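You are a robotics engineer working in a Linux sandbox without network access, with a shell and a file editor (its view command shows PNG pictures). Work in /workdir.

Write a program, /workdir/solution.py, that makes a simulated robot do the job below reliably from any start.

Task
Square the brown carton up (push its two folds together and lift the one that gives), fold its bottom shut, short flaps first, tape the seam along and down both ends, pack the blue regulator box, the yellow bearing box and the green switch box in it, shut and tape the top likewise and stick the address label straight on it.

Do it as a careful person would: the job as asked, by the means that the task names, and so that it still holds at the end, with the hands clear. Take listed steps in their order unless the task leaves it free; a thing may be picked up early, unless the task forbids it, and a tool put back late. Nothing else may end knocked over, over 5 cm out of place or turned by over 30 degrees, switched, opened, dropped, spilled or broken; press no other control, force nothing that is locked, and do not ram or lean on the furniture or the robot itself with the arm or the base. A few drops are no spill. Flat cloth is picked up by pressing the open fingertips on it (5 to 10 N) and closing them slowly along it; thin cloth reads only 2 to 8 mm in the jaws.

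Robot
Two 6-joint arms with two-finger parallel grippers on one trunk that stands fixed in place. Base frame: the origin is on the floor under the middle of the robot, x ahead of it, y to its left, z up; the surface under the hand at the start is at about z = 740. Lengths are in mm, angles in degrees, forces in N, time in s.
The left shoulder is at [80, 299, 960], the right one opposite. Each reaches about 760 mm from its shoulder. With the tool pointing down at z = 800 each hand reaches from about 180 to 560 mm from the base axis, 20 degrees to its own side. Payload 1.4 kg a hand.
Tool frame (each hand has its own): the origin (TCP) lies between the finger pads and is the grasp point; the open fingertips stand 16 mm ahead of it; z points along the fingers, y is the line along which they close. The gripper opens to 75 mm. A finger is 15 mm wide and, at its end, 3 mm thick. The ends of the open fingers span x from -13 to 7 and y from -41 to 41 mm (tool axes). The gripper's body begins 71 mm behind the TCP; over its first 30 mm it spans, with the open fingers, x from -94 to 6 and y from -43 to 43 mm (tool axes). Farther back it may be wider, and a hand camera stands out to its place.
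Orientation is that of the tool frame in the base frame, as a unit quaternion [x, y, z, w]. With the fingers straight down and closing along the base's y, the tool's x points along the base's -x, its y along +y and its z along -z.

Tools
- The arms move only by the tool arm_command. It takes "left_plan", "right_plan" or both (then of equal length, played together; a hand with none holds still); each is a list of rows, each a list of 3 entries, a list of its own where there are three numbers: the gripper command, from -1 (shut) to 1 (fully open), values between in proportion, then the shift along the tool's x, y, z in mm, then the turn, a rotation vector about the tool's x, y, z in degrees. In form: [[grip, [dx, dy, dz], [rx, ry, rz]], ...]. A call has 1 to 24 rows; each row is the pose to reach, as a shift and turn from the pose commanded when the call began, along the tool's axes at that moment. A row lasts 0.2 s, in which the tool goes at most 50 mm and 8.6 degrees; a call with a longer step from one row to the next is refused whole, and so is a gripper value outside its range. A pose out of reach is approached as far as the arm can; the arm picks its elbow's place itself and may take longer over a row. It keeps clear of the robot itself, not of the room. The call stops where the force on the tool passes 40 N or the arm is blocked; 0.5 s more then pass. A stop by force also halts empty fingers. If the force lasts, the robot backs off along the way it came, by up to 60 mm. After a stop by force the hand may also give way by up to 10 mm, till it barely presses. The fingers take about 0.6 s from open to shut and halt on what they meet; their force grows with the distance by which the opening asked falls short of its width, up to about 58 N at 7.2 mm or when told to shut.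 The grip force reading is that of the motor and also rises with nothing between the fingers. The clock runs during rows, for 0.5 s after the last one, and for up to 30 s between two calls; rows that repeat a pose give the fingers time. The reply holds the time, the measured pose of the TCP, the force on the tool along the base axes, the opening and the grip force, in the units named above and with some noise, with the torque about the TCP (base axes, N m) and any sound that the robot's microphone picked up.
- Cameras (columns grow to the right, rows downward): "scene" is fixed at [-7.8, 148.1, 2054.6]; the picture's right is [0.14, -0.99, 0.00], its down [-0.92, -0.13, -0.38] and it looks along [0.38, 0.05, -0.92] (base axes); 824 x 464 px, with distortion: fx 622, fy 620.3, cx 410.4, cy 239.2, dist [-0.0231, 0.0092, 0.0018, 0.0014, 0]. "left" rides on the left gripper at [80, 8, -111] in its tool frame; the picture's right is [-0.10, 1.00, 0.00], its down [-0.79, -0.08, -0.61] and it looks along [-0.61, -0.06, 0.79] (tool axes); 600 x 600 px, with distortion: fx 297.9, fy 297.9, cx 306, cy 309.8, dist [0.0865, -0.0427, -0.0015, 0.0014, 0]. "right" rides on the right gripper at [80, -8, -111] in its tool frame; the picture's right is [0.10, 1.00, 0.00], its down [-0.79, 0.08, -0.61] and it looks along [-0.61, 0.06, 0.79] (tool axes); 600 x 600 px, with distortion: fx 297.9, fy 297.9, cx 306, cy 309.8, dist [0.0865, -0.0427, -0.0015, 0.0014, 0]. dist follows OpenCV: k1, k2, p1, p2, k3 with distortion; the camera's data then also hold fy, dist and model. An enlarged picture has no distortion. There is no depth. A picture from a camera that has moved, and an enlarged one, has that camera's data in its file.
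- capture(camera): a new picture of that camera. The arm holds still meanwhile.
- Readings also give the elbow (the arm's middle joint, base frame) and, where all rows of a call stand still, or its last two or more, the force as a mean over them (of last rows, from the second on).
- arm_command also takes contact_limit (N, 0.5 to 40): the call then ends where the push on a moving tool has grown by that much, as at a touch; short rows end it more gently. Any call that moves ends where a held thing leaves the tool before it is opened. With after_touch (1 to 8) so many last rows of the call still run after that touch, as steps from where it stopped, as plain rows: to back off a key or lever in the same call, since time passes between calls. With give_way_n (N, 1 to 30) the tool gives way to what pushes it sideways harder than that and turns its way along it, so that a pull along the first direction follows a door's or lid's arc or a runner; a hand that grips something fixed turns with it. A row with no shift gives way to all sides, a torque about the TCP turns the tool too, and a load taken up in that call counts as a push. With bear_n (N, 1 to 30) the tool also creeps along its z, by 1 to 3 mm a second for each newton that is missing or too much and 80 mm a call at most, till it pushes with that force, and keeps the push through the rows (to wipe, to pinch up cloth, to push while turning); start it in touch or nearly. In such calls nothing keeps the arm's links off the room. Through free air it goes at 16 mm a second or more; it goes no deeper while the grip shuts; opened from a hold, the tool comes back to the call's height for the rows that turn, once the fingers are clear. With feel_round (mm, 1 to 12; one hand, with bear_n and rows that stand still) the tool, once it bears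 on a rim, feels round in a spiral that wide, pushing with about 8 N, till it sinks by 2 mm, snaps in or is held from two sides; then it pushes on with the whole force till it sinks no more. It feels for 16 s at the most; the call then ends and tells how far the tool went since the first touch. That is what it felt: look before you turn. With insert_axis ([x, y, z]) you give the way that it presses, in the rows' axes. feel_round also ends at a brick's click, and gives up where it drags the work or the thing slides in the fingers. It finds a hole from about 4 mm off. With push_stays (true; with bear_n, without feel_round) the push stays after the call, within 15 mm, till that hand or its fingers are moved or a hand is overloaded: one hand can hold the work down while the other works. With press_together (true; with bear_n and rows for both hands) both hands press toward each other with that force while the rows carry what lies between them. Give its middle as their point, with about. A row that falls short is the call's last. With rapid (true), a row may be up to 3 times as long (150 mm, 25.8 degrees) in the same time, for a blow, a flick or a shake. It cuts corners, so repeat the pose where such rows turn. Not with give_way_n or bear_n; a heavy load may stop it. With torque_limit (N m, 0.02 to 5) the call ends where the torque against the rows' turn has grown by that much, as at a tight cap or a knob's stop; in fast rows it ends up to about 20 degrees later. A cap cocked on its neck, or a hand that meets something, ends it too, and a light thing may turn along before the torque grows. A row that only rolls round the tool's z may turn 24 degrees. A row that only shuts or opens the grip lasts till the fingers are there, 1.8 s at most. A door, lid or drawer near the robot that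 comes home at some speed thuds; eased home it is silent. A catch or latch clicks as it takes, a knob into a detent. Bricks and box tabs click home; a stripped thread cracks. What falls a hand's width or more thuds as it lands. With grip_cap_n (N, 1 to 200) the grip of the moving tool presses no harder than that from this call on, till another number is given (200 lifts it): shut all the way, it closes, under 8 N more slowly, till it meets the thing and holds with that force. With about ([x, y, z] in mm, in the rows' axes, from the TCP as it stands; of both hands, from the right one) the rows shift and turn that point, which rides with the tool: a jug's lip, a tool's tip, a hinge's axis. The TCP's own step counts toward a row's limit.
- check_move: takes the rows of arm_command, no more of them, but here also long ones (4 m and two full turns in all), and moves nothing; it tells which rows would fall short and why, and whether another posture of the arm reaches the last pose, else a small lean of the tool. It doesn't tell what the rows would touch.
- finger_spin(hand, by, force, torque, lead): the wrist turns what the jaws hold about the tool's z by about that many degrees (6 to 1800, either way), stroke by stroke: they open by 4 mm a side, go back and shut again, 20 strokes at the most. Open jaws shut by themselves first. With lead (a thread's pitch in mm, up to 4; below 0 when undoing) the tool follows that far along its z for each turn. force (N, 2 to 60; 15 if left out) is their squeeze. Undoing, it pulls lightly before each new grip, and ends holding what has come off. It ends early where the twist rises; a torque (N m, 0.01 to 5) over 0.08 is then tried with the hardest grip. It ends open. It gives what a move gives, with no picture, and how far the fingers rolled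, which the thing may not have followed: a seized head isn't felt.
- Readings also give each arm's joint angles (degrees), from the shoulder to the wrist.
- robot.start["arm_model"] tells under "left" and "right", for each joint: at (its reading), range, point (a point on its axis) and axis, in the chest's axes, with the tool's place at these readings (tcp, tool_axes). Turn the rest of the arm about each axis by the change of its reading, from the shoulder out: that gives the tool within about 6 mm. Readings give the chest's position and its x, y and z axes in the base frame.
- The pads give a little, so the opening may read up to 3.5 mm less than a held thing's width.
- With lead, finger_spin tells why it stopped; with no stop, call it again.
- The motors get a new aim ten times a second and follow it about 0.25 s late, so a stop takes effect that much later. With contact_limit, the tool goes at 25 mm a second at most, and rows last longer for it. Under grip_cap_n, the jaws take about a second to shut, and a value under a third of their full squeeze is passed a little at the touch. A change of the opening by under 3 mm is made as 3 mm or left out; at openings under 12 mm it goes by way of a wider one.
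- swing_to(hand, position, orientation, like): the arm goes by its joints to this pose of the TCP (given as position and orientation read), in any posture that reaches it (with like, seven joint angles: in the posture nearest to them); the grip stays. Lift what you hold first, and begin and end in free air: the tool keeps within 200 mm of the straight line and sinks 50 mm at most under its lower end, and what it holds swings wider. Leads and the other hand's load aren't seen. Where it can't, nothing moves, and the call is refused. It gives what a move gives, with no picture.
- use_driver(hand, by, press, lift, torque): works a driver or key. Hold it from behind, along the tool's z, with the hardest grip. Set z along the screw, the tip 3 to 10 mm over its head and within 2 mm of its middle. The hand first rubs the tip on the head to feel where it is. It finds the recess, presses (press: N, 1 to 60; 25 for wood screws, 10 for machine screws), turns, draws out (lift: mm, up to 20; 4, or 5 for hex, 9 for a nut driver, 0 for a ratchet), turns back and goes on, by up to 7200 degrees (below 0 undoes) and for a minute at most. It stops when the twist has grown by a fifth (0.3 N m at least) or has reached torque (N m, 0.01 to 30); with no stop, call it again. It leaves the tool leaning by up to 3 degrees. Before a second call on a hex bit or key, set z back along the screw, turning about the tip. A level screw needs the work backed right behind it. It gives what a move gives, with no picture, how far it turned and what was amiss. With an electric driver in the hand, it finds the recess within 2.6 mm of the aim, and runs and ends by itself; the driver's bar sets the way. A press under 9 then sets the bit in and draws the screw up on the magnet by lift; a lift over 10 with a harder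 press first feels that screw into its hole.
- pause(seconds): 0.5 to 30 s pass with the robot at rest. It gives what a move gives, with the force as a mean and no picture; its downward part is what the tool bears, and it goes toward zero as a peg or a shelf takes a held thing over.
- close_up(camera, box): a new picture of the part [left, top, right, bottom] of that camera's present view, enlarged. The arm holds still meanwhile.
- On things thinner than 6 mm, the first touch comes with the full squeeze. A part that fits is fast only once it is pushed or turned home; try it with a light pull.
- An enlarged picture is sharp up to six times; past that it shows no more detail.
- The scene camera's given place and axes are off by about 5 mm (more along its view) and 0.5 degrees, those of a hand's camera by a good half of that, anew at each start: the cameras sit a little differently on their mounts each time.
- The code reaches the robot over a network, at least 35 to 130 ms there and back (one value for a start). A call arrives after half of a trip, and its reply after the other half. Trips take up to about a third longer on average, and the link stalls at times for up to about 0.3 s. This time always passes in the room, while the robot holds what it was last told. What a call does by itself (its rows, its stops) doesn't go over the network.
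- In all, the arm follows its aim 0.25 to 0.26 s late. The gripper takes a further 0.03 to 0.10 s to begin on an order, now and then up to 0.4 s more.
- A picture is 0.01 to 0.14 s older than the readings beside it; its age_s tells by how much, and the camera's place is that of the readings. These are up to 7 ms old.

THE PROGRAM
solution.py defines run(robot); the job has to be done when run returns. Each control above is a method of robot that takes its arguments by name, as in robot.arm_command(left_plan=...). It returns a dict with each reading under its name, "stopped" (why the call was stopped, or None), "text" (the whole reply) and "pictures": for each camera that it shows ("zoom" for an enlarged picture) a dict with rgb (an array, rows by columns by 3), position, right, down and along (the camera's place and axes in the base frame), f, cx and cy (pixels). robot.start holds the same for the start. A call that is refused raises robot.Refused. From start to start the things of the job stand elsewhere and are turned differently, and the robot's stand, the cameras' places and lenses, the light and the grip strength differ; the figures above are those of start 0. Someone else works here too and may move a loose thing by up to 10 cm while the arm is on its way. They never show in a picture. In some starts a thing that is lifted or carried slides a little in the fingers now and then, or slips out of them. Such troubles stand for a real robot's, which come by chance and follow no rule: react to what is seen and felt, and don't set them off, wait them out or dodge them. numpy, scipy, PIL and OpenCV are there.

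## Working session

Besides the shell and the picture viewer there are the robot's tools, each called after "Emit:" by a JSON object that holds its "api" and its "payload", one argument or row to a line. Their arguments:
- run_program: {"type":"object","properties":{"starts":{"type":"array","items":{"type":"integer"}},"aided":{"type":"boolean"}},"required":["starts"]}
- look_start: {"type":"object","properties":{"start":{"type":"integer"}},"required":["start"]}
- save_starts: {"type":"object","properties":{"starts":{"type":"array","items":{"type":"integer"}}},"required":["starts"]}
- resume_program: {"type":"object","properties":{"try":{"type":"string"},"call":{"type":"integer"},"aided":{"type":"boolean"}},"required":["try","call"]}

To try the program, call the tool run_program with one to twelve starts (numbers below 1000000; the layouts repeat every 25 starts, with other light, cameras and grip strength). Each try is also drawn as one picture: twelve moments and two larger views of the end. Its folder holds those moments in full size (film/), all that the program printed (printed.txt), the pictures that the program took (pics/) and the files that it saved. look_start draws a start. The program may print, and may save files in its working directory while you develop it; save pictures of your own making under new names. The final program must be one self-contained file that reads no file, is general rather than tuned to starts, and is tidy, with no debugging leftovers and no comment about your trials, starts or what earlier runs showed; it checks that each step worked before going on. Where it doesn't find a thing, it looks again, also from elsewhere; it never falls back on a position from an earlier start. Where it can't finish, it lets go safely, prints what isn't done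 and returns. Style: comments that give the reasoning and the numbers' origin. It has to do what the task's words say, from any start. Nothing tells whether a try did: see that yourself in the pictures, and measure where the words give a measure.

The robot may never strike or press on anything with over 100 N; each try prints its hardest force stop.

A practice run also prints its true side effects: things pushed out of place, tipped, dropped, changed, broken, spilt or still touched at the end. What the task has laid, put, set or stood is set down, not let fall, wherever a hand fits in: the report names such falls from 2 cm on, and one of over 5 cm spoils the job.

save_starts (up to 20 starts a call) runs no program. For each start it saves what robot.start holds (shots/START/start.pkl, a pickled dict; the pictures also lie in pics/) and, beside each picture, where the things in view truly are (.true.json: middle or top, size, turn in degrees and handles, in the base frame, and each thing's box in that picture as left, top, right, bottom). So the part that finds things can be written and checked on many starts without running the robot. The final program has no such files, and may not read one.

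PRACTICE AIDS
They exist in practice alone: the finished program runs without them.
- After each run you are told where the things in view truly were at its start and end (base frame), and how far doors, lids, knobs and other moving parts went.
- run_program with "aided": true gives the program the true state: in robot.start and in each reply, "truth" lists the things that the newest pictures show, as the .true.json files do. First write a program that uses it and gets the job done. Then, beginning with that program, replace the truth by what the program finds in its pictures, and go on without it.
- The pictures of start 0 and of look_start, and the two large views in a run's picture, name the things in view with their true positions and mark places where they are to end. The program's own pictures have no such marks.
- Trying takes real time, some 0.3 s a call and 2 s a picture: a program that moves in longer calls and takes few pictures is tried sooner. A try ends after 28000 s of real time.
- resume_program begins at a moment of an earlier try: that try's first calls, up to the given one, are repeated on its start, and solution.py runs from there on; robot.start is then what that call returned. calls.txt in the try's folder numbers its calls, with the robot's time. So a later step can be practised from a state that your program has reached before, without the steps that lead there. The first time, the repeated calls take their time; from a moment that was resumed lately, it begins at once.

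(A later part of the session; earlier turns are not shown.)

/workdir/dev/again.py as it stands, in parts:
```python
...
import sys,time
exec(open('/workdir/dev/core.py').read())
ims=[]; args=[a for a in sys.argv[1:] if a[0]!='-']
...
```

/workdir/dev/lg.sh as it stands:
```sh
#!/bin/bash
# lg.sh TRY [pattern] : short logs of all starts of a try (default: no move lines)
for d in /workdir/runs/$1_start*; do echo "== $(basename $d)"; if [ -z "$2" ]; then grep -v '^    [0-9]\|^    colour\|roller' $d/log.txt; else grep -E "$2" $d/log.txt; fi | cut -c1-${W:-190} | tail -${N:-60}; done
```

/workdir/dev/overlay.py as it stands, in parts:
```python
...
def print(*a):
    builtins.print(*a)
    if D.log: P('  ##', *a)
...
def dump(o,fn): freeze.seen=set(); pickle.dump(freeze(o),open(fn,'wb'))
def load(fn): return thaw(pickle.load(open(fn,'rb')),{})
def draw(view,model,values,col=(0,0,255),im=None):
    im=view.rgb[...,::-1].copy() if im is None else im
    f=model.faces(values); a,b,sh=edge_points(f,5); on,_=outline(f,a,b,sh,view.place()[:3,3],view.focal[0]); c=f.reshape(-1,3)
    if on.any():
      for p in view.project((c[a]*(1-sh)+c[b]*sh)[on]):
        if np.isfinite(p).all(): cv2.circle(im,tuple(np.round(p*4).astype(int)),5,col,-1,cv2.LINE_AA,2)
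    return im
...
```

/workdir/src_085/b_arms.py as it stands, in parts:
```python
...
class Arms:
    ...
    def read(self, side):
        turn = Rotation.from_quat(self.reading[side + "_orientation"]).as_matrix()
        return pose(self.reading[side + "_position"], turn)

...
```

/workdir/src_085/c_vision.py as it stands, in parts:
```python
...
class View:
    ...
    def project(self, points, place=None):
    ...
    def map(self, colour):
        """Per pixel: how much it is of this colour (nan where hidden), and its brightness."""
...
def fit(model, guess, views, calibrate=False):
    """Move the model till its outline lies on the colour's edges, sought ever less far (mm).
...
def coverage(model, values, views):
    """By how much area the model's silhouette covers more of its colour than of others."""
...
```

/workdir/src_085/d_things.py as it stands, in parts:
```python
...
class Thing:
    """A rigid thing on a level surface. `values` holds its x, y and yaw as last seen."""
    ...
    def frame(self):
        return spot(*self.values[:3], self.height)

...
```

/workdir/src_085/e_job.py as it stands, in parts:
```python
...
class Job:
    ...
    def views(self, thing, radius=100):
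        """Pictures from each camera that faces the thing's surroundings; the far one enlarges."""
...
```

```bash
cd /workdir && dev/lg.sh 085_start101 'label' | tail -30; cat dev/overlay.py
```

```text
== 085_start101_start*


# ======================================================================= DEV OVERLAY
import pickle, glob, os, re, time, traceback, builtins
np.set_printoptions(precision=1, suppress=True, linewidth=200)
class D: n=0; log=None; T={}; cur=set(); index=0; job=None; marks={}; depth=0; t=0; stop=None; start=None
def P(*a): builtins.print(*a, file=D.log)
def print(*a):
    builtins.print(*a)
    if D.log: P('  ##', *a)
def freeze(o):
    if type(o).__name__ in ('Job','Arms','Calibration','View','Box','Gun','Label','FlatCarton','Carton'):
        if id(o) in freeze.seen: return ('ref', id(o))
        freeze.seen.add(id(o))
        d={k:v for k,v in o.__dict__.items() if k not in ('robot','maps')}
        if 'rgb' in d: d['rgb']=cv2.imencode('.png',d['rgb'],[cv2.IMWRITE_PNG_COMPRESSION,1])[1].tobytes()
        if 'reading' in d: d['reading']={k:v for k,v in d['reading'].items() if k!='pictures'}
        return ('obj', id(o), type(o).__name__, {k:freeze(v) for k,v in d.items()})
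    if isinstance(o,dict): return ('dict',{k:freeze(v) for k,v in o.items()})
    if isinstance(o,(list,tuple)): return (type(o).__name__,[freeze(v) for v in o])
    return ('raw',o)
def thaw(f,seen):
    if f[0]=='ref': return seen[f[1]]
    if f[0]=='obj':
        o=seen[f[1]]=object.__new__(globals()[f[2]]); o.__dict__.update({k:thaw(v,seen) for k,v in f[3].items()})
        if f[2]=='Calibration' and len(o.values)==30:
            c=Calibration(); c.made=bool(o.values.any()); c.values=np.r_[o.values,0,0,0]; c.certainty[:30,:30]=o.certainty; c.grey=o.grey; o.__dict__=c.__dict__
        if f[2]=='View': o.__dict__.setdefault('hidden',o.__dict__.get('behind_arms')); o.maps={}; o.rgb=cv2.imdecode(np.frombuffer(o.rgb,np.uint8),1)
        return o
    if f[0]=='dict': return {k:thaw(v,seen) for k,v in f[1].items()}
    if f[0] in('list','tuple'): return getattr(builtins,f[0])(thaw(v,seen) for v in f[1])
    return f[1]
def dump(o,fn): freeze.seen=set(); pickle.dump(freeze(o),open(fn,'wb'))
def load(fn): return thaw(pickle.load(open(fn,'rb')),{})
def draw(view,model,values,col=(0,0,255),im=None):
    im=view.rgb[...,::-1].copy() if im is None else im
    f=model.faces(values); a,b,sh=edge_points(f,5); on,_=outline(f,a,b,sh,view.place()[:3,3],view.focal[0]); c=f.reshape(-1,3)
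    if on.any():
      for p in view.project((c[a]*(1-sh)+c[b]*sh)[on]):
        if np.isfinite(p).all(): cv2.circle(im,tuple(np.round(p*4).astype(int)),5,col,-1,cv2.LINE_AA,2)
    return im
def strip(ims,h=400): return np.hstack([cv2.resize(i,(int(i.shape[1]*h/i.shape[0]),h),interpolation=cv2.INTER_AREA) for i in ims])
def carton_truth():
    c={k.replace('brown carton ',''):v for k,v in D.T.items() if k in D.cur and 'carton' in k}; out=''
    if 'brown carton' in c and 'back wall' in c:
        a,b=np.array(c['brown carton']['centre']),np.array(c['back wall']['centre']); out+=f"mid{(a+b)/2} "
    elif 'left wall' in c and 'right wall' in c:
        a,b=np.array(c['left wall']['centre']),np.array(c['right wall']['centre']); out+=f"mid{(a+b)/2} "
    if 'brown carton' in c: t=c['brown carton']; out+=f"front{t['centre']} tilt{t['tilt']} yaw{t['yaw']:.0f} "
    if 'inside' in c: t=c['inside']; out+=f"in{t['top']} {(t['yaw']+180)%180-90:.0f} "
    return out+' '.join(f"{''.join(w[0] for w in k.split())}={t['now']:.0f}" for k,t in sorted(c.items(),key=lambda kt:kt[0].split()[::-1]) if 'now' in t and (abs(t['now'])>1.5))
def truth_of(name):
    if name=='carton': return carton_truth()
    k={'label':'address label','tape gun':'red tape gun'}.get(name,name); t=D.T.get(k)
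    return f"{t['centre']} yaw{t['yaw']:.0f} tilt{t['tilt']}{'' if k in D.cur else ' (old)'}" if t else ''
_call=Arms.call
def call(self,name,**kw):
    try: r=_call(self,name,**kw)
    except Setback: D.n+=1; raise
    D.n+=1; D.t=r.get('t',D.t)
    if name in('arm_command','swing_to'): D.cur=set()
    for t in r.get('truth') or []: D.T[t['name']]=t; name in('capture','close_up') and D.cur.add(t['name'])
    extra=[l for l in r['text'].split('\n') if l.strip() and not re.match(r'(left|right)_|t:|chest|stops so far|(left|right) joints allow',l)]
    if extra and name in('arm_command','swing_to'): P('     !!',D.n,' / '.join(extra)[:300])
    return r
Arms.call=call
_play=Arms.play
def play(self,rows,**kw):
    import sys
    f=sys._getframe(1)
    while f.f_code.co_name in('move','travel','settle','fingers','rest','lift'): f=f.f_back
    try: _play(self,rows,**kw)
    finally:
        P(f'    {D.n} {f.f_code.co_name}:{f.f_lineno}',' | '.join(f"{k[0]} tip{at(self.where(k),FINGERTIP).round()} e{(self.read(k)[:3,3]-rows[k][-1][:3,3]).round()} r{turn_of(self.read(k)[:3,:3]@rows[k][-1][:3,:3].T).round()} F{np.round(self.reading[k+'_ft_force'])} o{self.opening(k)}" for k in rows).replace('. ',' ').replace('.]',']'))
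        if D.job and isinstance((D.job.held['right'] or [0])[0],Gun) and f.f_code.co_name=='run_gun': P('         roller',f.f_locals['roller']()); (abs(f.f_locals['roller']()[2]+20)<5 and f.f_locals['roller']()[1]<-100 and 'height' not in f.f_locals or abs(f.f_locals['roller']()[1]-100)<12) and spy_gun(self,f.f_locals['S'])
Arms.play=play
def spy_gun(arms,S):
    keep=arms.reading; r=arms.call('capture',camera='scene'); arms.reading=keep; T={t['name']:t for t in r.get('truth') or []}
    if 'red tape gun' in T and ('brown carton inside' in D.T):
        g,c=T['red tape gun'],T.get('brown carton inside') or D.T['brown carton inside']; K=spot(*c['top'][:2],(c['yaw']+180)%180-90,S[2,3])
        P('         roller GUN true',at(inverse(K),np.array(g['centre'])),'yaw',round(g['yaw']-90-yaw_of(K)),'read',at(inverse(S),(arms.where("right") @ inverse(TAPING_GRASP))[:3,3]),'' if 'brown carton inside' in T else 'old')
_command=Arms.command
def command(self,side,T):
    m=margin(side,T)
    if m<-1: P('     margin',side,round(m),T[:3,3],joints_for(side,T))
    return _command(self,side,T)
Arms.command=command
_locate=locate
def locate(models,views,radius,turn):
    t=time.process_time()
    dump(dict(models=list(models),views=views,radius=radius,turn=turn,truth={k:D.T[k] for k in D.cur}),f'v{D.n:04d}.pkl')
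    s,v,m=_locate(models,views,radius,turn)
    P(f'  see {D.n} {type(m).__name__}{"(lying)" if getattr(m,"lying",0) else ""}#{list(models).index(m)} {"".join(w.camera[0] for w in views)} s={s:.2f} {v} ({time.process_time()-t:.1f}s) TRUE {truth_of(m.name)}')
    cv2.imwrite(f'v{D.n:04d}.jpg',strip([draw(w,m,v) for w in views]))
    return s,v,m
_fit=fit
def fit(model,guess,views,*a,**k):
    if k.get('calibrate'): dump(dict(model=model,views=views),f'cal{D.n:04d}.pkl')
    s,v=_fit(model,guess,views,*a,**k)
    if k.get('calibrate'):
        c=views[0].calibration.values; P(f'  calibrated s={s:.2f} {v}',c[:6],c[6:18],c[18:30],c[30:]*100)
    return s,v
_table_edge=table_edge
def table_edge(v):
    r=_table_edge(v); P('  edge',r[:2,3],yaw_of(r)); return r
_tape_seen=tape_seen
def tape_seen(job):
    r=_tape_seen(job); P('  tape',r); return r
_box_grasp=box_grasp
def box_grasp(job,box,place):
    g,t=_box_grasp(job,box,place); P('  grasp',box.name[0],box.values,'none' if g is None else f"t{t} c{np.degrees(np.arcsin(g[2,1])):.0f}",'fence',round(job.leftmost)); return g,t
_picture=Job.picture
def picture(self,camera):
    import sys
    v=_picture(self,camera); f=sys._getframe(1)
    if f.f_code.co_name=='pack':
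        box=f.f_locals['box']; top=v.project(at(raised(box.frame,f.f_locals['floor']),face_points(box.local[:1]))); im=v.rgb[...,::-1].copy()
        [cv2.circle(im,tuple(p.astype(int)),2,(0,0,255),-1) for p in top if np.isfinite(p).all()]; cv2.imwrite(f'in{D.n:04d}.jpg',im)
        c=D.T.get('brown carton inside'); t=D.T.get(box.name)
        P('  packed board',np.nan_to_num(sample(v.map('board'),top)[:,0]).mean().round(2),'off',round(f.f_locals['off'],1),'TRUE',at(inverse(spot(*c['top'][:2],(c['yaw']+180)%180-90)),t['centre']) if c and t else '')
    return v
Job.picture=picture
def mark(job,name):
    job.arms.call('pause',seconds=.5); r=job.arms.reading
    dump(dict(job=job,index=D.index,n=D.n,T=D.T),f'mark{D.n:04d}.pkl')
    D.marks[D.n]=(r['t'],np.r_[r['left_position'],r['right_position']]); pickle.dump(D.marks,open('marks.pkl','wb'))
    P(f'STEP {D.n} t={r["t"]:.0f} [{D.index}] {name}')
class Stop(Exception): pass
def do(self,step,*arguments):
    for k in range(7):
        if D.last!=(self.arms.moves,D.index) : mark(self,f"{step.__name__} {[a for a in arguments if isinstance(a,(int,float,str))] or ''} #{k}"); D.last=(self.arms.moves,D.index)
        try:
            if step(self,*arguments): return
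        except Setback as setback:
            print(f"{step.__name__}: {setback}")
            if OPT.get('strict'): raise Stop
            self.recover()
    raise Unfinished(step.__name__)
Job.do=do; D.last=None
OPT={}
def run(robot):
    D.log=open('log.txt','w',buffering=1); D.start=int(re.search(r'start(\d+)',os.getcwd()).group(1)) if re.search(r'start(\d+)',os.getcwd()) else -1
    if robot.start['t']==0: job=Job(robot); first=0
    else:
        r=robot.start; key=np.r_[r['left_position'],r['right_position']]
        c=[(f,n) for f in sorted(glob.glob('/workdir/runs/*/marks.pkl')) for n,(t,p) in pickle.load(open(f,'rb')).items() if abs(t-r['t'])<.3 and norm(p-key)<2]
        f,n=c[-1]; st=load(f.replace('marks.pkl',f'mark{n:04d}.pkl')); job=st['job']; job.arms.robot=robot; job.arms.reading=r; first=st['index']; D.n=st['n']; D.T=st['T']; P('resumed',f,n)
        first=OPT.get('first',first)
    D.job=job; steps=[s for part in plan(job).values() for s in part]
    try:
        for D.index in range(first,len(steps)):
            if D.index>=OPT.get('until',99): mark(job,'END'); return
            job.do(*steps[D.index])
        job.arms.rest(); P('ALL DONE',D.t); job.views(job.carton)
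    except Stop: P('STOPPED'); job.views(job.carton); cv2.imwrite('stop.jpg',strip([w.rgb[...,::-1] for w in job.seen]))
    except (Unfinished,Setback) as e: print('UNFINISHED',e); job.recover()
    except Exception: P(traceback.format_exc()); raisegrep: /workdir/runs/085_start101_start*/log.txt: No such file or directory
```

View /workdir/runs/085_start103/v0554.jpg

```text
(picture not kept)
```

```bash
cd /workdir && cat > tmp/boxlooks.py <<'EOF'
import re,glob,numpy as np
rows=[]
for d in sorted(glob.glob('runs/08[1245]_start*')+glob.glob('runs/079_start*')):
    L=open(d+'/log.txt').read().split('\n'); prev=None
    for i,l in enumerate(L):
        m=re.match(r'  see (\d+) Box#0 (\w+) s=([\d.]+) \[(.*?)\].*TRUE (?:\[(.*?)\] yaw(-?\d+))?',l)
        if not m: continue
        v=np.array(m[4].split(),float); t=np.array(m[5].replace(',',' ').split(),float) if m[5] else None
        nxt=L[i+1] if i+1<len(L) else ''
        if ' grip:' in nxt and prev is not None:
            print(d[5:],m[1],m[2],'s',m[3],'prev',prev[0],prev[1],'d',(v-prev[2]).round(1), 'err',None if t is None else (v[:2]-t[:2]).round(1),'preverr',None if t is None else (prev[2][:2]-t[:2]).round(1), '' if t is None else t[2])
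        prev=(m[2],m[3],v)
EOF
python3 tmp/boxlooks.py | awk '{s=$5; if (s<0.66) print}' | cut -c1-170 | head -70; python3 tmp/boxlooks.py | wc -l
```

```text
079_start29 606 sl s 0.64 prev s 0.00 d [5.4 9.2 0.7] err [ 3.4 -2.3] preverr [ -2.  -11.5] 755.0
079_start29 641 s s 0.63 prev sl 0.72 d [154.9 -75.3  -8.3] err [ -3.3 -12.4] preverr [-158.2   62.9] 757.0
079_start38 486 s s 0.53 prev sl 0.87 d [  34.4   94.1 -102. ] err [-15.4 -38.1] preverr [ -49.8 -132.2] 755.0
079_start38 496 s s 0.52 prev sl 0.76 d [-6.  -2.8  0.2] err [-6.4 -4. ] preverr [-0.4 -1.2] 755.0
079_start44 522 s s 0.64 prev sl 0.83 d [-330.2  -90.4    0.8] err [-27.4 -18.5] preverr [302.8  71.9] 757.0
079_start47 502 s s 0.62 prev s 0.67 d [-2.7  3.1 -1.9] err [16.5 -7.3] preverr [ 19.2 -10.4] 755.0
079_start47 513 s s 0.65 prev s 0.62 d [ 3.  -3.8  0.2] err [ 19.5 -11.1] preverr [16.5 -7.3] 755.0
079_start47 526 s s 0.65 prev s 0.66 d [ 1.7 -7.9  7.1] err [ 19.7 -10.4] preverr [18.  -2.5] 755.0
079_start47 550 s s 0.64 prev sl 0.71 d [ 159.5 -199.1  -44.8] err [ 18.7 -10.1] preverr [-140.8  189. ] 757.0
081_start25 502 sl s 0.64 prev sl 0.85 d [-1.3 -0.5  0. ] err [ 8.1 -6.8] preverr [ 9.4 -6.3] 755.0
081_start26 510 sl s 0.64 prev sl 0.78 d [-2.7  4.2 -0.2] err [-5.  -5.3] preverr [-2.3 -9.5] 755.0
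081_start28 520 sl s 0.64 prev s 0.84 d [ 1.3 -0.4 -2.6] err [-9.3  6.6] preverr [-10.6   7. ] 755.0
081_start32 482 sl s 0.60 prev s 0.82 d [ 2.9 -0.5  1.3] err [  5.3 -10.1] preverr [ 2.4 -9.6] 755.0
081_start32 542 sl s 0.62 prev s 0.92 d [ 3.  -1.5  1.4] err [  2.8 -10.8] preverr [-0.2 -9.3] 757.0
081_start48 462 sl s 0.51 prev sl 0.52 d [ 1.1 -1.   0.2] err [-18.9   6.2] preverr [-20.    7.2] 760.0
081_start48 533 sl s 0.54 prev sl 0.77 d [-0.7 -3.2  0.2] err [-15.5   6. ] preverr [-14.8   9.2] 755.0
082_start67 503 sl s 0.55 prev s 0.83 d [ 1.4 -7.6  1.6] err None preverr None 
082_start74 505 sl s 0.57 prev s 0.83 d [ 3.2 -8.9 -1.9] err None preverr None 
084_start75 513 sl s 0.54 prev s 0.85 d [ 8.2 -4.3 -1.6] err [ 15.2 -13.6] preverr [ 7.  -9.3] 755.0
084_start96 501 sl s 0.65 prev sl 0.80 d [-2.3 -1.2  0.1] err [ 9.7 -5.1] preverr [12.  -3.9] 755.0
084_start99 523 sl s 0.58 prev s 0.83 d [ 2.7 -8.6 -0.3] err [  4.8 -17.1] preverr [ 2.1 -8.5] 755.0
085_start101 533 sl s 0.63 prev s 0.88 d [3.6 1.1 0.4] err None preverr None 
085_start103 519 sl s 0.61 prev s 0.80 d [ 0.5 -1.2  0.8] err None preverr None 
085_start103 554 sl s 0.50 prev sl 0.87 d [ -1.2 -11.7  -0.7] err None preverr None 
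085_start107 502 sl s 0.61 prev sl 0.88 d [ 7.7 -0.5 -0.3] err None preverr None 
085_start107 541 sl s 0.65 prev s 0.94 d [ 3.5 -1.5  1.7] err None preverr None 
085_start117 517 sl s 0.56 prev sl 0.82 d [ -3.3 -12.5  -1.3] err None preverr None 
261
```

```bash
cd /workdir && grep -E "STEP|see|##" runs/085_start101/log.txt | tail -22 | cut -c1-200; grep -A40 'peel_label  #0' runs/085_start101/log.txt | grep -v "see\|STEP" | head -40 | cut -c1-170; for d in runs/08[125]_start*; do echo -n "$d "; grep "see.*Label" $d/log.txt | tail -1 | cut -c1-150; done
```

```text
  see 767 Gun#0 sr s=0.77 [ 431.1 -466.3  -89. ] (0.2s) TRUE 
STEP 795 t=1401 [21] tape  #2
  see 799 Carton#0 slr s=0.88 [424.2 -50.   17.3  90.3  89.8  89.9  90.   90. ] (0.6s) TRUE 
STEP 800 t=1407 [22] place [405, 230, 0, 75] #0
  see 805 Carton#0 slr s=0.86 [421.9 -49.8  17.2  89.6  89.3  89.3  90.   90. ] (0.4s) TRUE 
STEP 811 t=1426 [22] place [405, 230, 0, 75] #1
  see 816 Carton#0 slr s=0.92 [403.5 225.4   0.7  90.1  89.8  89.8  90.   90. ] (0.7s) TRUE 
STEP 817 t=1436 [23] peel_label  #0
  see 820 Label#0 slr s=0.90 [674.3 -81.6   2.8] (0.3s) TRUE 
  see 825 Label#0 slr s=0.90 [675.  -81.4   2.7] (0.3s) TRUE 
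STEP 834 t=1467 [23] peel_label  #1
STEP 839 t=1479 [24] stick_label  #0
  see 841 Carton#0 sl s=0.91 [403.  225.5   1.3  89.5  89.8  89.8  90.   90. ] (0.3s) TRUE 
  see 845 Carton#0 sl s=0.94 [402.9 226.1   1.3  89.5  89.9  89.8  90.   90. ] (0.3s) TRUE 
STEP 857 t=1516 [24] stick_label  #1
  see 862 Carton#0 slr s=0.91 [403.8 226.2   0.8  90.   89.8  89.8  90.   90. ] (0.4s) TRUE 
  see 865 Label#0 slr s=0.92 [354.  227.9  97.3] (0.4s) TRUE 
STEP 866 t=1526 [25] return_gun  #0
  see 867 Gun#0 s s=0.87 [ 433.2 -467.6  -88.9] (0.2s) TRUE 
  see 871 Gun#0 sr s=0.84 [ 429.4 -472.   -89.6] (0.4s) TRUE 
STEP 881 t=1553 [25] return_gun  #1
  see 885 Gun#0 slr s=0.93 [ 414.1 -216.6   10.7] (0.4s) TRUE 
    822 peel_label:1963 r tip[572 -91 872] e[ 3 -1  4] r[-0 -0  0] F[-0 -2  4] o74.9
    826 peel_label:1967 r tip[591 -85 830] e[-1  3  2] r[-0  0  0] F[-4 -1  3] o74.9
    827 peel_label:1967 r tip[593 -90 828] e[1 1 3] r[-0  0 -0] F[-2  0  2] o74.9
    828 peel_label:1968 r tip[636 -85 832] e[1 1 5] r[ 0 -0 -0] F[-5 -2  3] o74.9
    829 peel_label:1968 r tip[636 -86 829] e[1 2 5] r[ 0 -0 -0] F[-2  0  2] o74.9
    830 peel_label:1970 r tip[636 -86 827] e[1 2 3] r[ 0 -0  0] F[-1  0  2] o0.7
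    831 peel_label:1971 r tip[636 -86 827] e[1 2 3] r[ 0 -0  0] F[-2 -0  1] o0.7
    833 peel_label:1972 r tip[503 -92 906] e[ 4  1 -2] r[-0 -0  0] F[ 3  2 -3] o0.3
    836 peel_label:1958 r tip[ 288 -252 1024] e[ 1 -1 -5] r[-0  1 -0] F[-0  1 -2] o0.3
    843 stick_label:1992 r tip[365 199 948] e[ 2 -5 -0] r[-0  0 -0] F[-3 -4  1] o0.3
    846 stick_label:1994 r tip[367 202 930] e[ 3 -2  7] r[ 1 -1  0] F[1 0 2] o0.3
    847 stick_label:1994 r tip[363 204 925] e[ 2 -2  7] r[ 1 -1  0] F[ 0 -0  2] o0.3
    848 stick_label:1995 r tip[365 186 859] e[ 0  3 11] r[ 1 -1  1] F[0 1 2] o0.7
    849 stick_label:1996 l tip[357 261 905] e[-3  2  0] r[-1  0  0] F[-7  0 -1] o45.1
    850 stick_label:1997 l tip[360 261 847] e[12 -4 16] r[-2 -3  0] F[ 2  0 10] o45.1
    851 stick_label:1999 r tip[365 186 859] e[ 0  3 11] r[ 1 -1  1] F[-1  1  2] o11.9
    852 stick_label:2000 r tip[366 129 872] e[ 1  2 -6] r[-0  0 -0] F[ 6  5 -3] o11.9
    853 stick_label:2001 r tip[372  13 934] e[ 4  2 -3] r[-1  0 -0] F[ 0  2 -1] o11.9
    855 stick_label:2002 l tip[358 186 865] e[-3  2 -5] r[0 1 0] F[-4  1 -2] o45.1
    856 stick_label:2005 l tip[357 186 918] e[-4  2 -7] r[ 0  1 -0] F[-1  1 -3] o45.1
    859 look:1146 l tip[ 287  254 1029] e[0 3 1] r[ 0 -0  0] F[ 0 -0  1] o45.1 | r tip[ 287 -250 1030] e[0 1 1] r[ 0 -0  0] F[ 2 -3  4] o11.9
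    869 grip:1277 r tip[ 416 -402  821] e[1 3 1] r[ 0 -0  0] F[-6  3  1] o49.7
    872 grip:1280 r tip[ 417 -409  815] e[ 5 -0  5] r[ 0 -1  0] F[-0  0  2] o49.7
    873 grip:1281 r tip[ 417 -409  754] e[ 5 -0  4] r[ 0 -1  0] F[-2  1  2] o49.7
    874 grip:1281 r tip[ 413 -408  748] e[5 1 1] r[ 0 -1  0] F[2 0 2] o49.7
    875 grip:1282 r tip[ 414 -409  748] e[6 0 1] r[ 0 -1 -0] F[ 1 -0  2] o22.0
    876 take_gun:1290 r tip[ 412 -407  787] e[-11   9 -19] r[2 3 0] F[-0 -0 -8] o22.0
    877 put_gun:1295 r tip[ 357 -242  791] e[-13  -4 -12] r[-1  4 -0] F[ 4 -0 -6] o22.0
runs/081_start25   see 846 Label#0 slr s=0.93 [362.4 228.6  90. ] (0.5s) TRUE [360.0, 237.0, 845.0] yaw1 tilt0
runs/081_start26   see 862 Label#0 slr s=0.93 [360.1 232.1  91.2] (0.4s) TRUE [365.0, 242.0, 845.0] yaw2 tilt0
runs/081_start28   see 891 Label#0 slr s=0.91 [361.6 231.5  91.1] (0.4s) TRUE [371.0, 228.0, 845.0] yaw0 tilt0
runs/081_start30   see 966 Label#0 slr s=0.93 [359.8 225.8  90.7] (0.5s) TRUE [373.0, 228.0, 845.0] yaw1 tilt0
runs/081_start31   see 865 Label#0 slr s=0.92 [360.7 229.1  89.9] (0.5s) TRUE [360.0, 226.0, 845.0] yaw-1 tilt0
runs/081_start32   see 893 Label#0 slr s=0.93 [360.7 229.3  91.8] (0.4s) TRUE [360.0, 235.0, 845.0] yaw2 tilt0
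runs/081_start33   see 953 Label#0 slr s=0.93 [360.5 229.6  90.5] (0.4s) TRUE [370.0, 231.0, 845.0] yaw0 tilt0
runs/081_start35   see 872 Label#0 slr s=0.92 [359.5 226.9  89.9] (0.5s) TRUE [370.0, 225.0, 845.0] yaw-1 tilt0
runs/081_start37   see 874 Label#0 slr s=0.77 [357.8 223.   89.5] (0.5s) TRUE [371.0, 224.0, 845.0] yaw-1 tilt0
runs/081_start39   see 824 Label#0 slr s=0.87 [361.  232.8  90. ] (0.5s) TRUE [374.0, 229.0, 845.0] yaw-1 tilt0
runs/081_start46   see 906 Label#0 slr s=0.80 [360.3 223.9  90.2] (0.5s) TRUE [353.0, 228.0, 845.0] yaw1 tilt0
runs/081_start48   see 872 Label#0 slr s=0.93 [356.5 232.   90.6] (0.5s) TRUE [368.0, 227.0, 845.0] yaw-1 tilt0
runs/082_start52   see 873 Label#0 slr s=0.93 [361.7 234.   89.9] (0.2s) TRUE 
runs/082_start54   see 39 Label#0 slr s=0.87 [630.1 -71.1  -0.8] (0.4s) TRUE 
runs/082_start59   see 862 Label#0 slr s=0.92 [356.  231.   90.4] (0.3s) TRUE 
runs/082_start61   see 858 Label#0 slr s=0.89 [361.8 233.1  91.7] (0.3s) TRUE 
runs/082_start63   see 836 Label#0 slr s=0.93 [360.5 234.4  90. ] (0.2s) TRUE 
runs/082_start65   see 935 Label#0 slr s=0.91 [360.4 230.1  90.5] (0.3s) TRUE 
runs/082_start66   see 885 Label#0 slr s=0.93 [362.8 230.5  90.9] (0.2s) TRUE 
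runs/082_start67   see 971 Label#0 slr s=0.93 [395.3 227.4  91.3] (0.3s) TRUE 
runs/082_start69   see 957 Label#0 slr s=0.87 [730.7 -19.  -16.6] (0.3s) TRUE 
runs/082_start70   see 879 Label#0 slr s=0.92 [361.1 229.5  91.8] (0.3s) TRUE 
runs/082_start72   see 865 Label#0 slr s=0.93 [363.2 237.   91.7] (0.3s) TRUE 
runs/082_start74   see 901 Label#0 slr s=0.86 [361.2 231.3  91.4] (0.3s) TRUE 
runs/085_start101   see 865 Label#0 slr s=0.92 [354.  227.9  97.3] (0.4s) TRUE 
runs/085_start102   see 872 Label#0 slr s=0.80 [363.4 228.8  90.7] (0.3s) TRUE 
runs/085_start103   see 39 Label#0 slr s=0.88 [632.5 -51.9   0.8] (0.5s) TRUE 
runs/085_start104   see 855 Label#0 slr s=0.92 [359.4 221.   91.1] (0.3s) TRUE 
runs/085_start106   see 877 Label#0 slr s=0.92 [360.8 229.3  91.3] (0.3s) TRUE 
runs/085_start107   see 968 Label#0 slr s=0.93 [359.5 228.8  92. ] (0.2s) TRUE 
runs/085_start108   see 909 Label#0 slr s=0.93 [360.8 232.3  93.1] (0.3s) TRUE 
runs/085_start109   see 861 Label#0 slr s=0.92 [350.5 229.   92.4] (0.3s) TRUE 
runs/085_start110   see 889 Label#0 slr s=0.93 [364.3 222.7  90.1] (0.3s) TRUE 
runs/085_start111   see 856 Label#0 slr s=0.92 [354.5 229.3  93.9] (0.3s) TRUE 
runs/085_start112   see 860 Label#0 slr s=0.86 [358.7 224.   90.1] (0.2s) TRUE 
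runs/085_start117   see 863 Label#0 slr s=0.74 [395.3 227.1  92.1] (0.4s) TRUE 
```

```bash
cd /workdir && python3 - <<'EOF'
import cv2,numpy as np,re
ims=[]
for s in (101,111,102,108):
    d=f'runs/085_start{s}'; L=open(d+'/log.txt').read().split('\n')
    i=[k for k,l in enumerate(L) if 'stick_label  #0' in l][-1]
    ns=[int(l.split()[1]) for l in L[i:] if l.startswith('  see')][:4]
    a=cv2.imread(f'{d}/v{ns[1]:04d}.jpg'); b=cv2.imread(f'{d}/v{ns[3]:04d}.jpg')
    im=np.hstack([a,b[:,:500]]); ims.append(cv2.resize(im,(1400,int(400*1400/im.shape[1]))))
cv2.imwrite('tmp/m.png',np.vstack(ims))
EOF
sed -n 1,119p src/a_geometry.py
```

```text
"""Square up a flat carton, tape its bottom, pack three boxes, tape its top and label it.

Lengths are in mm, angles in degrees and forces in N. Poses are 4 x 4 matrices in the base
frame unless a name says otherwise.

Three ideas carry the program:
  * The arms' readings are off by up to 2.5 degrees a joint, so they and the cameras are first
    calibrated on the flat carton. All plans are made in that true space.
  * The arms are soft and feel little. A force is made by commanding the pose that the joints'
    stiffness needs for it (see `pressing`), not by feedback.
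  * Things are found by fitting the outline of a model to their colour in several pictures.
    Every step looks before it acts and looks again to see that it worked.
"""
import itertools

import cv2
import numpy as np
from scipy.spatial.transform import Rotation

SIDES = ("left", "right")
SIGN = {"left": 1, "right": -1}  # the side of the base's y on which an arm stands
TABLE = 740.0  # height of the table, from the robot's description
X, Y, Z = np.eye(3)


class Setback(Exception):
    """Something went other than planned; the step may look again and start over."""


# ---------------------------------------------------------------------------- geometry

def sind(a):
    return np.sin(np.radians(a))


def cosd(a):
    return np.cos(np.radians(a))


def norm(v):
    return np.linalg.norm(v, axis=-1)


def unit(v):
    v = np.asarray(v, float)
    return v / (norm(v)[..., None] + 1e-12)


def wrap(angle, period=360):
    return (angle + period / 2) % period - period / 2


def ramp(value, zero, one):
    """A soft threshold: 0 at `zero`, 1 at `one`."""
    return np.clip((value - zero) / (one - zero), 0, 1)


def rot(axis, angle):
    """The matrix of a turn about a unit axis."""
    x, y, z = axis
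    k = np.array([[0, -z, y], [z, 0, -x], [-y, x, 0]])
    return np.eye(3) + sind(angle) * k + (1 - cosd(angle)) * k @ k


def rot_by(vector):
    return rot(unit(vector), norm(vector))


def turn_of(R):
    return np.degrees(Rotation.from_matrix(R).as_rotvec())


def pose(p=(0, 0, 0), R=None):
    T = np.eye(4)
    T[:3, 3] = p
    if R is not None:
        T[:3, :3] = R
    return T


def spot(x, y, yaw=0, z=TABLE):
    """A level frame."""
    return pose((x, y, z), rot(Z, yaw))


def raised(T, height):
    return pose((0, 0, height)) @ T


def inverse(T):
    return pose(-T[:3, :3].T @ T[:3, 3], T[:3, :3].T)


def at(T, points):
    return np.asarray(points, float) @ T[:3, :3].T + T[:3, 3]


def yaw_of(T):
    return np.degrees(np.arctan2(T[1, 0], T[0, 0]))


def axes(z, x):
    """The orientation with this z axis and its x axis as near to `x` as can be."""
    z = unit(z)
    x = unit(x - np.dot(x, z) * z)
    return np.column_stack([x, np.cross(z, x), z])


def blend(A, B, t):
    turn = turn_of(B[:3, :3] @ A[:3, :3].T)
    return pose(A[:3, 3] * (1 - t) + B[:3, 3] * t, rot_by(turn * t) @ A[:3, :3])


def gap(A, B):
    """Distance and angle between two poses."""
    return norm(A[:3, 3] - B[:3, 3]), norm(turn_of(A[:3, :3].T @ B[:3, :3]))


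DOWN = axes(-Z, -X)  # fingers straight down, closing along the base's y
```

View /workdir/tmp/m.png

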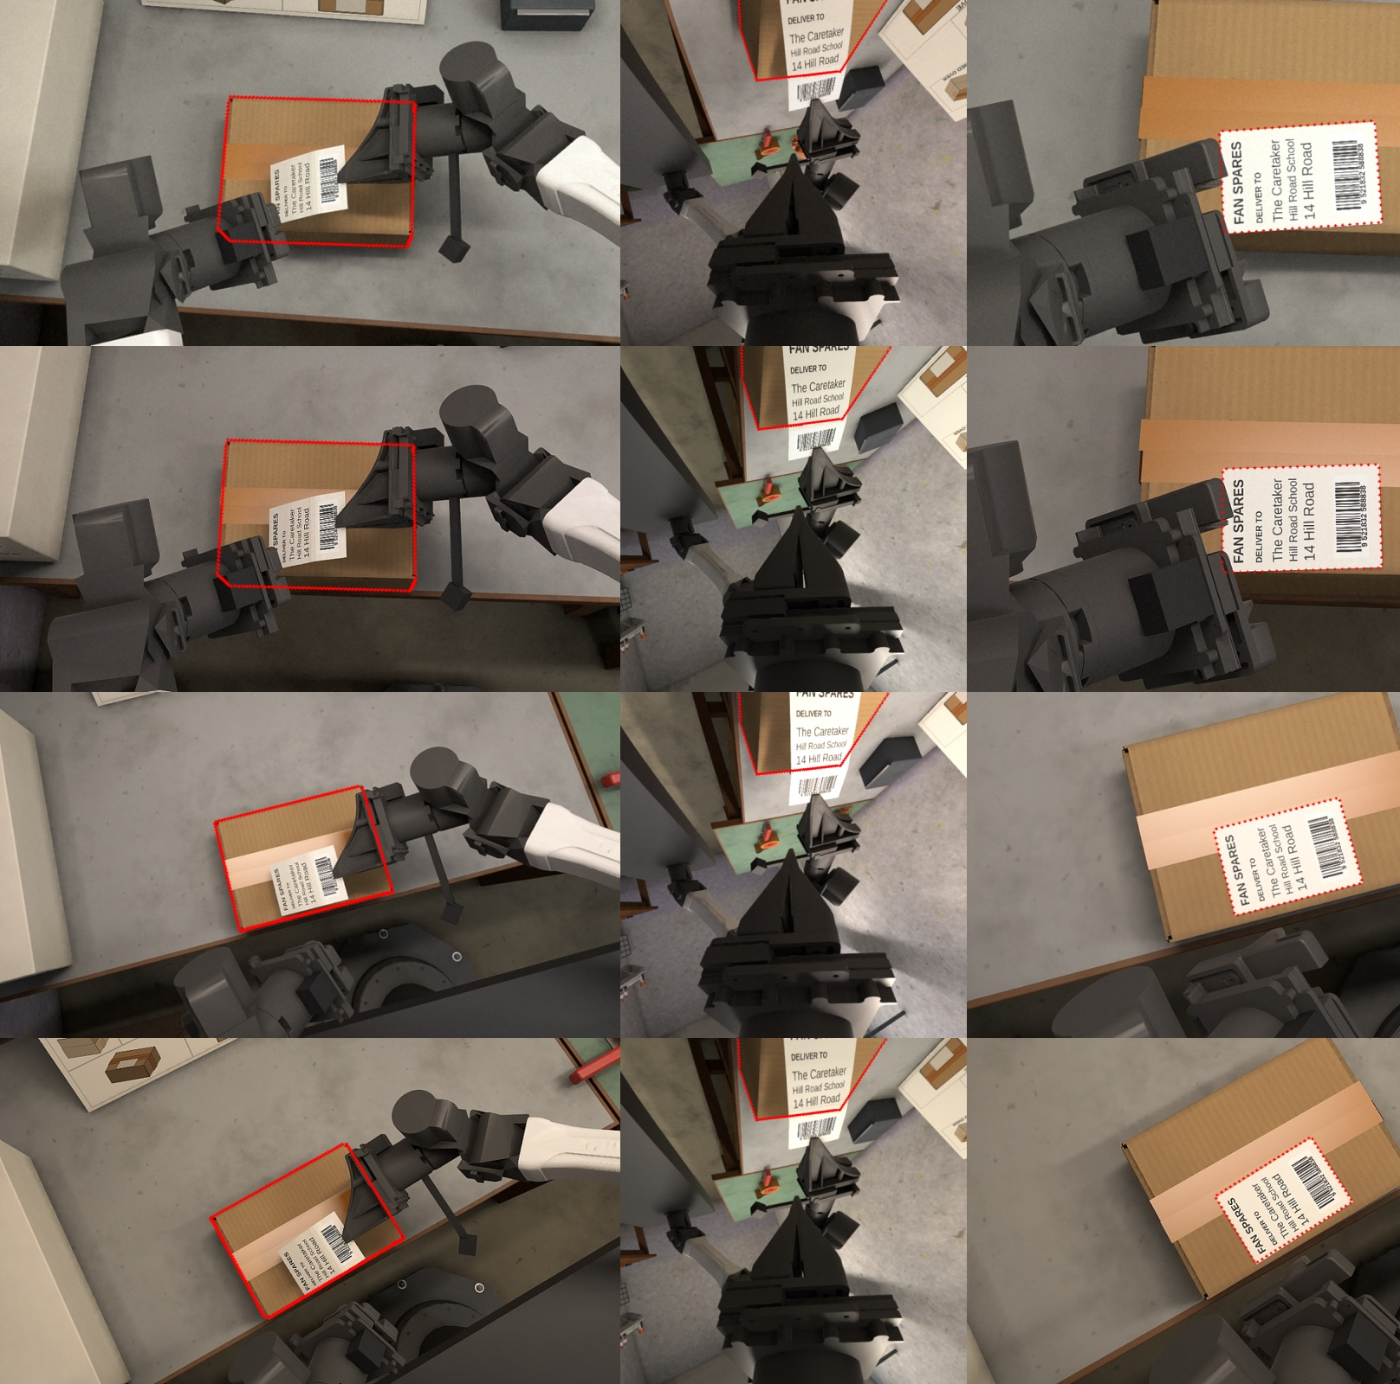

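```bash
cd /workdir; cat dev/core.py; cat dev/again.py; cat dev/build.sh; nproc; cat > tmp/boxtop.py <<'EOF'
import re,glob,sys
exec(open('/workdir/dev/core.py').read())
from multiprocessing import Pool
jobs=[]
for d in sorted(glob.glob('/workdir/runs/08[1245]_start*')):
    L=open(d+'/log.txt').read().split('\n')
    for i,l in enumerate(L):
        m=re.match(r'  see (\d+) Box#0 (\w+) s=([\d.]+)',l)
        if m and ' grip:' in L[i+1]: jobs.append((d,int(m[1])))
def one(j):
    d,n=j; st=load(f'{d}/v{n:04d}.pkl'); box=st['models'][0]; views=st['views']
    top=Thing(box.name,box.colour,box.local[np.isclose(box.local[:,:,2],box.size[2]/2).all(1)],box.height,box.values); top.spacing=6
    s0,v0=fit(box,box.values,views); s1,v1=fit(top,box.values,views)
    c0,c1=coverage(box,v0,views),coverage(top,v1,views)
    w=views[-1]; im=draw(w,box,v0); im=draw(w,top,v1,(255,0,0),im); p=w.project(box.frame[None,:3,3])[0]
    p=np.clip(np.nan_to_num(p),90,510).astype(int); im=im[p[1]-90:p[1]+90,p[0]-90:p[0]+90].copy()
    cv2.putText(im,f'{d[-3:]} {s0:.2f} {s1:.2f}',(2,12),0,.45,(0,255,0),1)
    return d[14:],n,box.name[0],s0,s1,v0-box.values,v1-box.values,c0,c1,im
R=Pool(8).map(one,jobs)
pickle.dump(R,open('/workdir/tmp/boxtop.pkl','wb'))
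sel=[r for r in R if r[3]<.68 or r[4]>r[3]]
for r in sel: print(r[0],r[1],r[2],f'{r[3]:.2f} {r[4]:.2f}',r[5],r[6],round(r[7]),round(r[8]))
ims=[cv2.resize(r[9],(180,180)) for r in sel][:48]; ims+=[0*ims[0]]*(-len(ims)%8)
cv2.imwrite('/workdir/tmp/m.png',np.vstack([np.hstack(ims[i:i+8]) for i in range(0,len(ims),8)])); print(len(R),len(sel))
EOF
time python3 tmp/boxtop.py
```

```text
import glob
for f in sorted(glob.glob('/workdir/src/[a-g]_*.py')): exec(compile(open(f).read(),f,'exec'),globals())
exec(open('/workdir/dev/overlay.py').read().split('def carton_truth')[0],globals())
del print
class Fake:
    class Refused(Exception): pass
    def __init__(s,r): s.start=r
def shade(view,colour,im):
    m=view.map(colour)[...,0]; im[np.isnan(m)]=im[np.isnan(m)]*.6+np.array([70,0,0]); return im
def sheet(ims,cols,w,fn='/workdir/tmp/m.png'):
    T=[cv2.resize(i,(w,int(i.shape[0]*w/i.shape[1])),interpolation=cv2.INTER_AREA) for i in ims]; R=[]
    for j in range(0,len(T),cols):
        row=T[j:j+cols]; h=max(len(t) for t in row); row=np.hstack([np.pad(t,((0,h-len(t)),(0,0),(0,0))) for t in row]); R.append(np.pad(row,((0,0),(0,cols*w-row.shape[1]),(0,0))))
    cv2.imwrite(fn,np.vstack(R))
# again.py [-s] run/vNNNN ... : redo locate with the present code, draw
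import sys,time
exec(open('/workdir/dev/core.py').read())
ims=[]; args=[a for a in sys.argv[1:] if a[0]!='-']
for f in args:
    f=f if f.endswith('.pkl') else f+'.pkl'; f=f if f.startswith(('runs','/')) else '/workdir/runs/'+f
    d=load(f); t=time.process_time()
    ms=[]
    for m in d['models']:
        if isinstance(m,Carton): m=Carton(m.values,m.lying,m.other_end,m.taped)
        elif isinstance(m,Gun): v=m.values; m=Gun(); m.values=v
        elif isinstance(m,Box): v,h=m.values,m.height; m=Box(m.name,m.size); m.values,m.height=v,h
        elif isinstance(m,Label): m=Label(m.values,m.height)
        else: m=FlatCarton(m.values)
        ms.append(m)
    s,v,m=locate(ms,d['views'],d['radius'],d['turn'])
    print(f[-22:],type(m).__name__,ms.index(m),round(s,2),v,f'{time.process_time()-t:.1f}s')
    row=[]
    for w in d['views']:
        im=w.rgb[...,::-1].copy()
        if '-c' in sys.argv: c=w.map(m.colour)[...,0]; im=(im*(.45+.55*np.nan_to_num(c))[...,None]).astype(np.uint8)
        im=draw(w,m,v,im=im)
        if '-s' in sys.argv: im=shade(w,m.colour,im)
        row.append(im[:380] if w.camera!='scene' and '-f' not in sys.argv else im)
    ims.append(strip(row,300))
W=max(i.shape[1] for i in ims); cv2.imwrite('/workdir/tmp/m.png',np.vstack([np.pad(i,((0,0),(0,W-i.shape[1]),(0,0))) for i in ims]))
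#!/bin/bash
# build.sh            -> final solution.py ; build.sh 'dict(until=5)' [extra.py] -> dev build
cd /workdir; cat src/[a-g]_*.py > solution.py
if [ -n "$1" ]; then cat dev/overlay.py >> solution.py; echo "OPT.update($1)" >> solution.py; [ -n "$2" ] && cat $2 >> solution.py; fi
python3 -m py_compile solution.py && python3 -m pyflakes solution.py 2>/dev/null | grep -v "imported but unused\|redefinition" | head
2
081_start25 502 y 0.64 0.65 [-1.3 -0.5  0. ] [-0.9 -0.  -0.1] 1 -4
081_start25 533 g 0.67 0.41 [ 1.7 -1.1 -0.7] [ 2.6  7.8 -0.8] -3 -8
081_start26 510 y 0.64 0.72 [-2.7  4.2 -0.2] [-1.5 -4.5 -0.6] -10 -5
081_start28 520 y 0.64 0.57 [ 1.3 -0.4 -2.6] [ 4.1  8.  -2.6] -6 -2
081_start32 482 y 0.60 0.42 [ 2.9 -0.5  1.3] [-5.8  2.9  3.5] -17 -2
081_start32 502 y 0.66 0.78 [-2.4  0.2  0.7] [-2.   0.3  0.1] -6 3
081_start32 542 g 0.62 0.36 [ 3.  -1.5  1.4] [-2.3 -1.4  0.2] 29 -6
081_start48 462 b 0.51 0.45 [ 1.  -1.   0.3] [-0.3 -3.  -0. ] -6 -14
081_start48 496 b 0.68 0.52 [-1.1  2.2  1.5] [-3.3  2.1  1.4] -16 -13
081_start48 533 y 0.54 0.44 [-0.7 -3.2  0.2] [-2.  -1.1 -0.1] -4 -11
082_start67 503 y 0.55 0.75 [ 1.4 -7.6  1.5] [2.9 2.1 0.5] -11 -4
082_start74 505 y 0.57 0.72 [ 3.2 -8.9 -1.9] [ 2.   1.2 -1.2] -11 -4
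084_start75 513 y 0.54 0.65 [ 8.2 -4.3 -1.7] [ 1.3  1.8 -0.3] -12 -6
084_start96 501 y 0.65 0.35 [-2.3 -1.2  0.2] [-2.2  8.4 -1.1] -9 -7
084_start99 523 y 0.60 0.75 [ 2.6 -8.6 -0.8] [ 1.1  1.6 -0.7] -12 -5
084_start99 576 g 0.66 0.60 [ 0.7 -2.3  1.1] [5.5 4.6 1.6] -5 -3
085_start101 513 y 0.72 0.79 [ 0.2 -0.6 -1.1] [ 0.6 -1.8 -1.6] -7 -1
085_start101 533 g 0.63 0.57 [3.6 1.2 0.3] [3.7 1.2 0.8] -17 -14
085_start103 519 y 0.62 0.50 [ 0.4 -1.2  0.5] [3.5 7.8 0.2] -7 -2
085_start103 554 y 0.50 0.57 [ -1.2 -11.7  -0.7] [-1.  -0.6 -0.1] -19 -10
085_start107 502 y 0.61 0.79 [ 7.7 -0.5 -0.4] [-1.8 -0.3 -0.3] -9 -3
085_start107 541 g 0.65 0.38 [ 3.4 -1.5  1.6] [-0.9 -1.6  1.6] 37 -4
085_start108 557 y 0.58 0.76 [-1.   0.2  0.3] [-1.3  1.4  0.1] -13 -5
085_start117 517 y 0.56 0.70 [ -3.3 -12.5  -1.3] [-0.9 -2.1 -1.7] -14 -6
195 24
real	0m25.066s
user	0m45.166s
sys	0m2.244s
```

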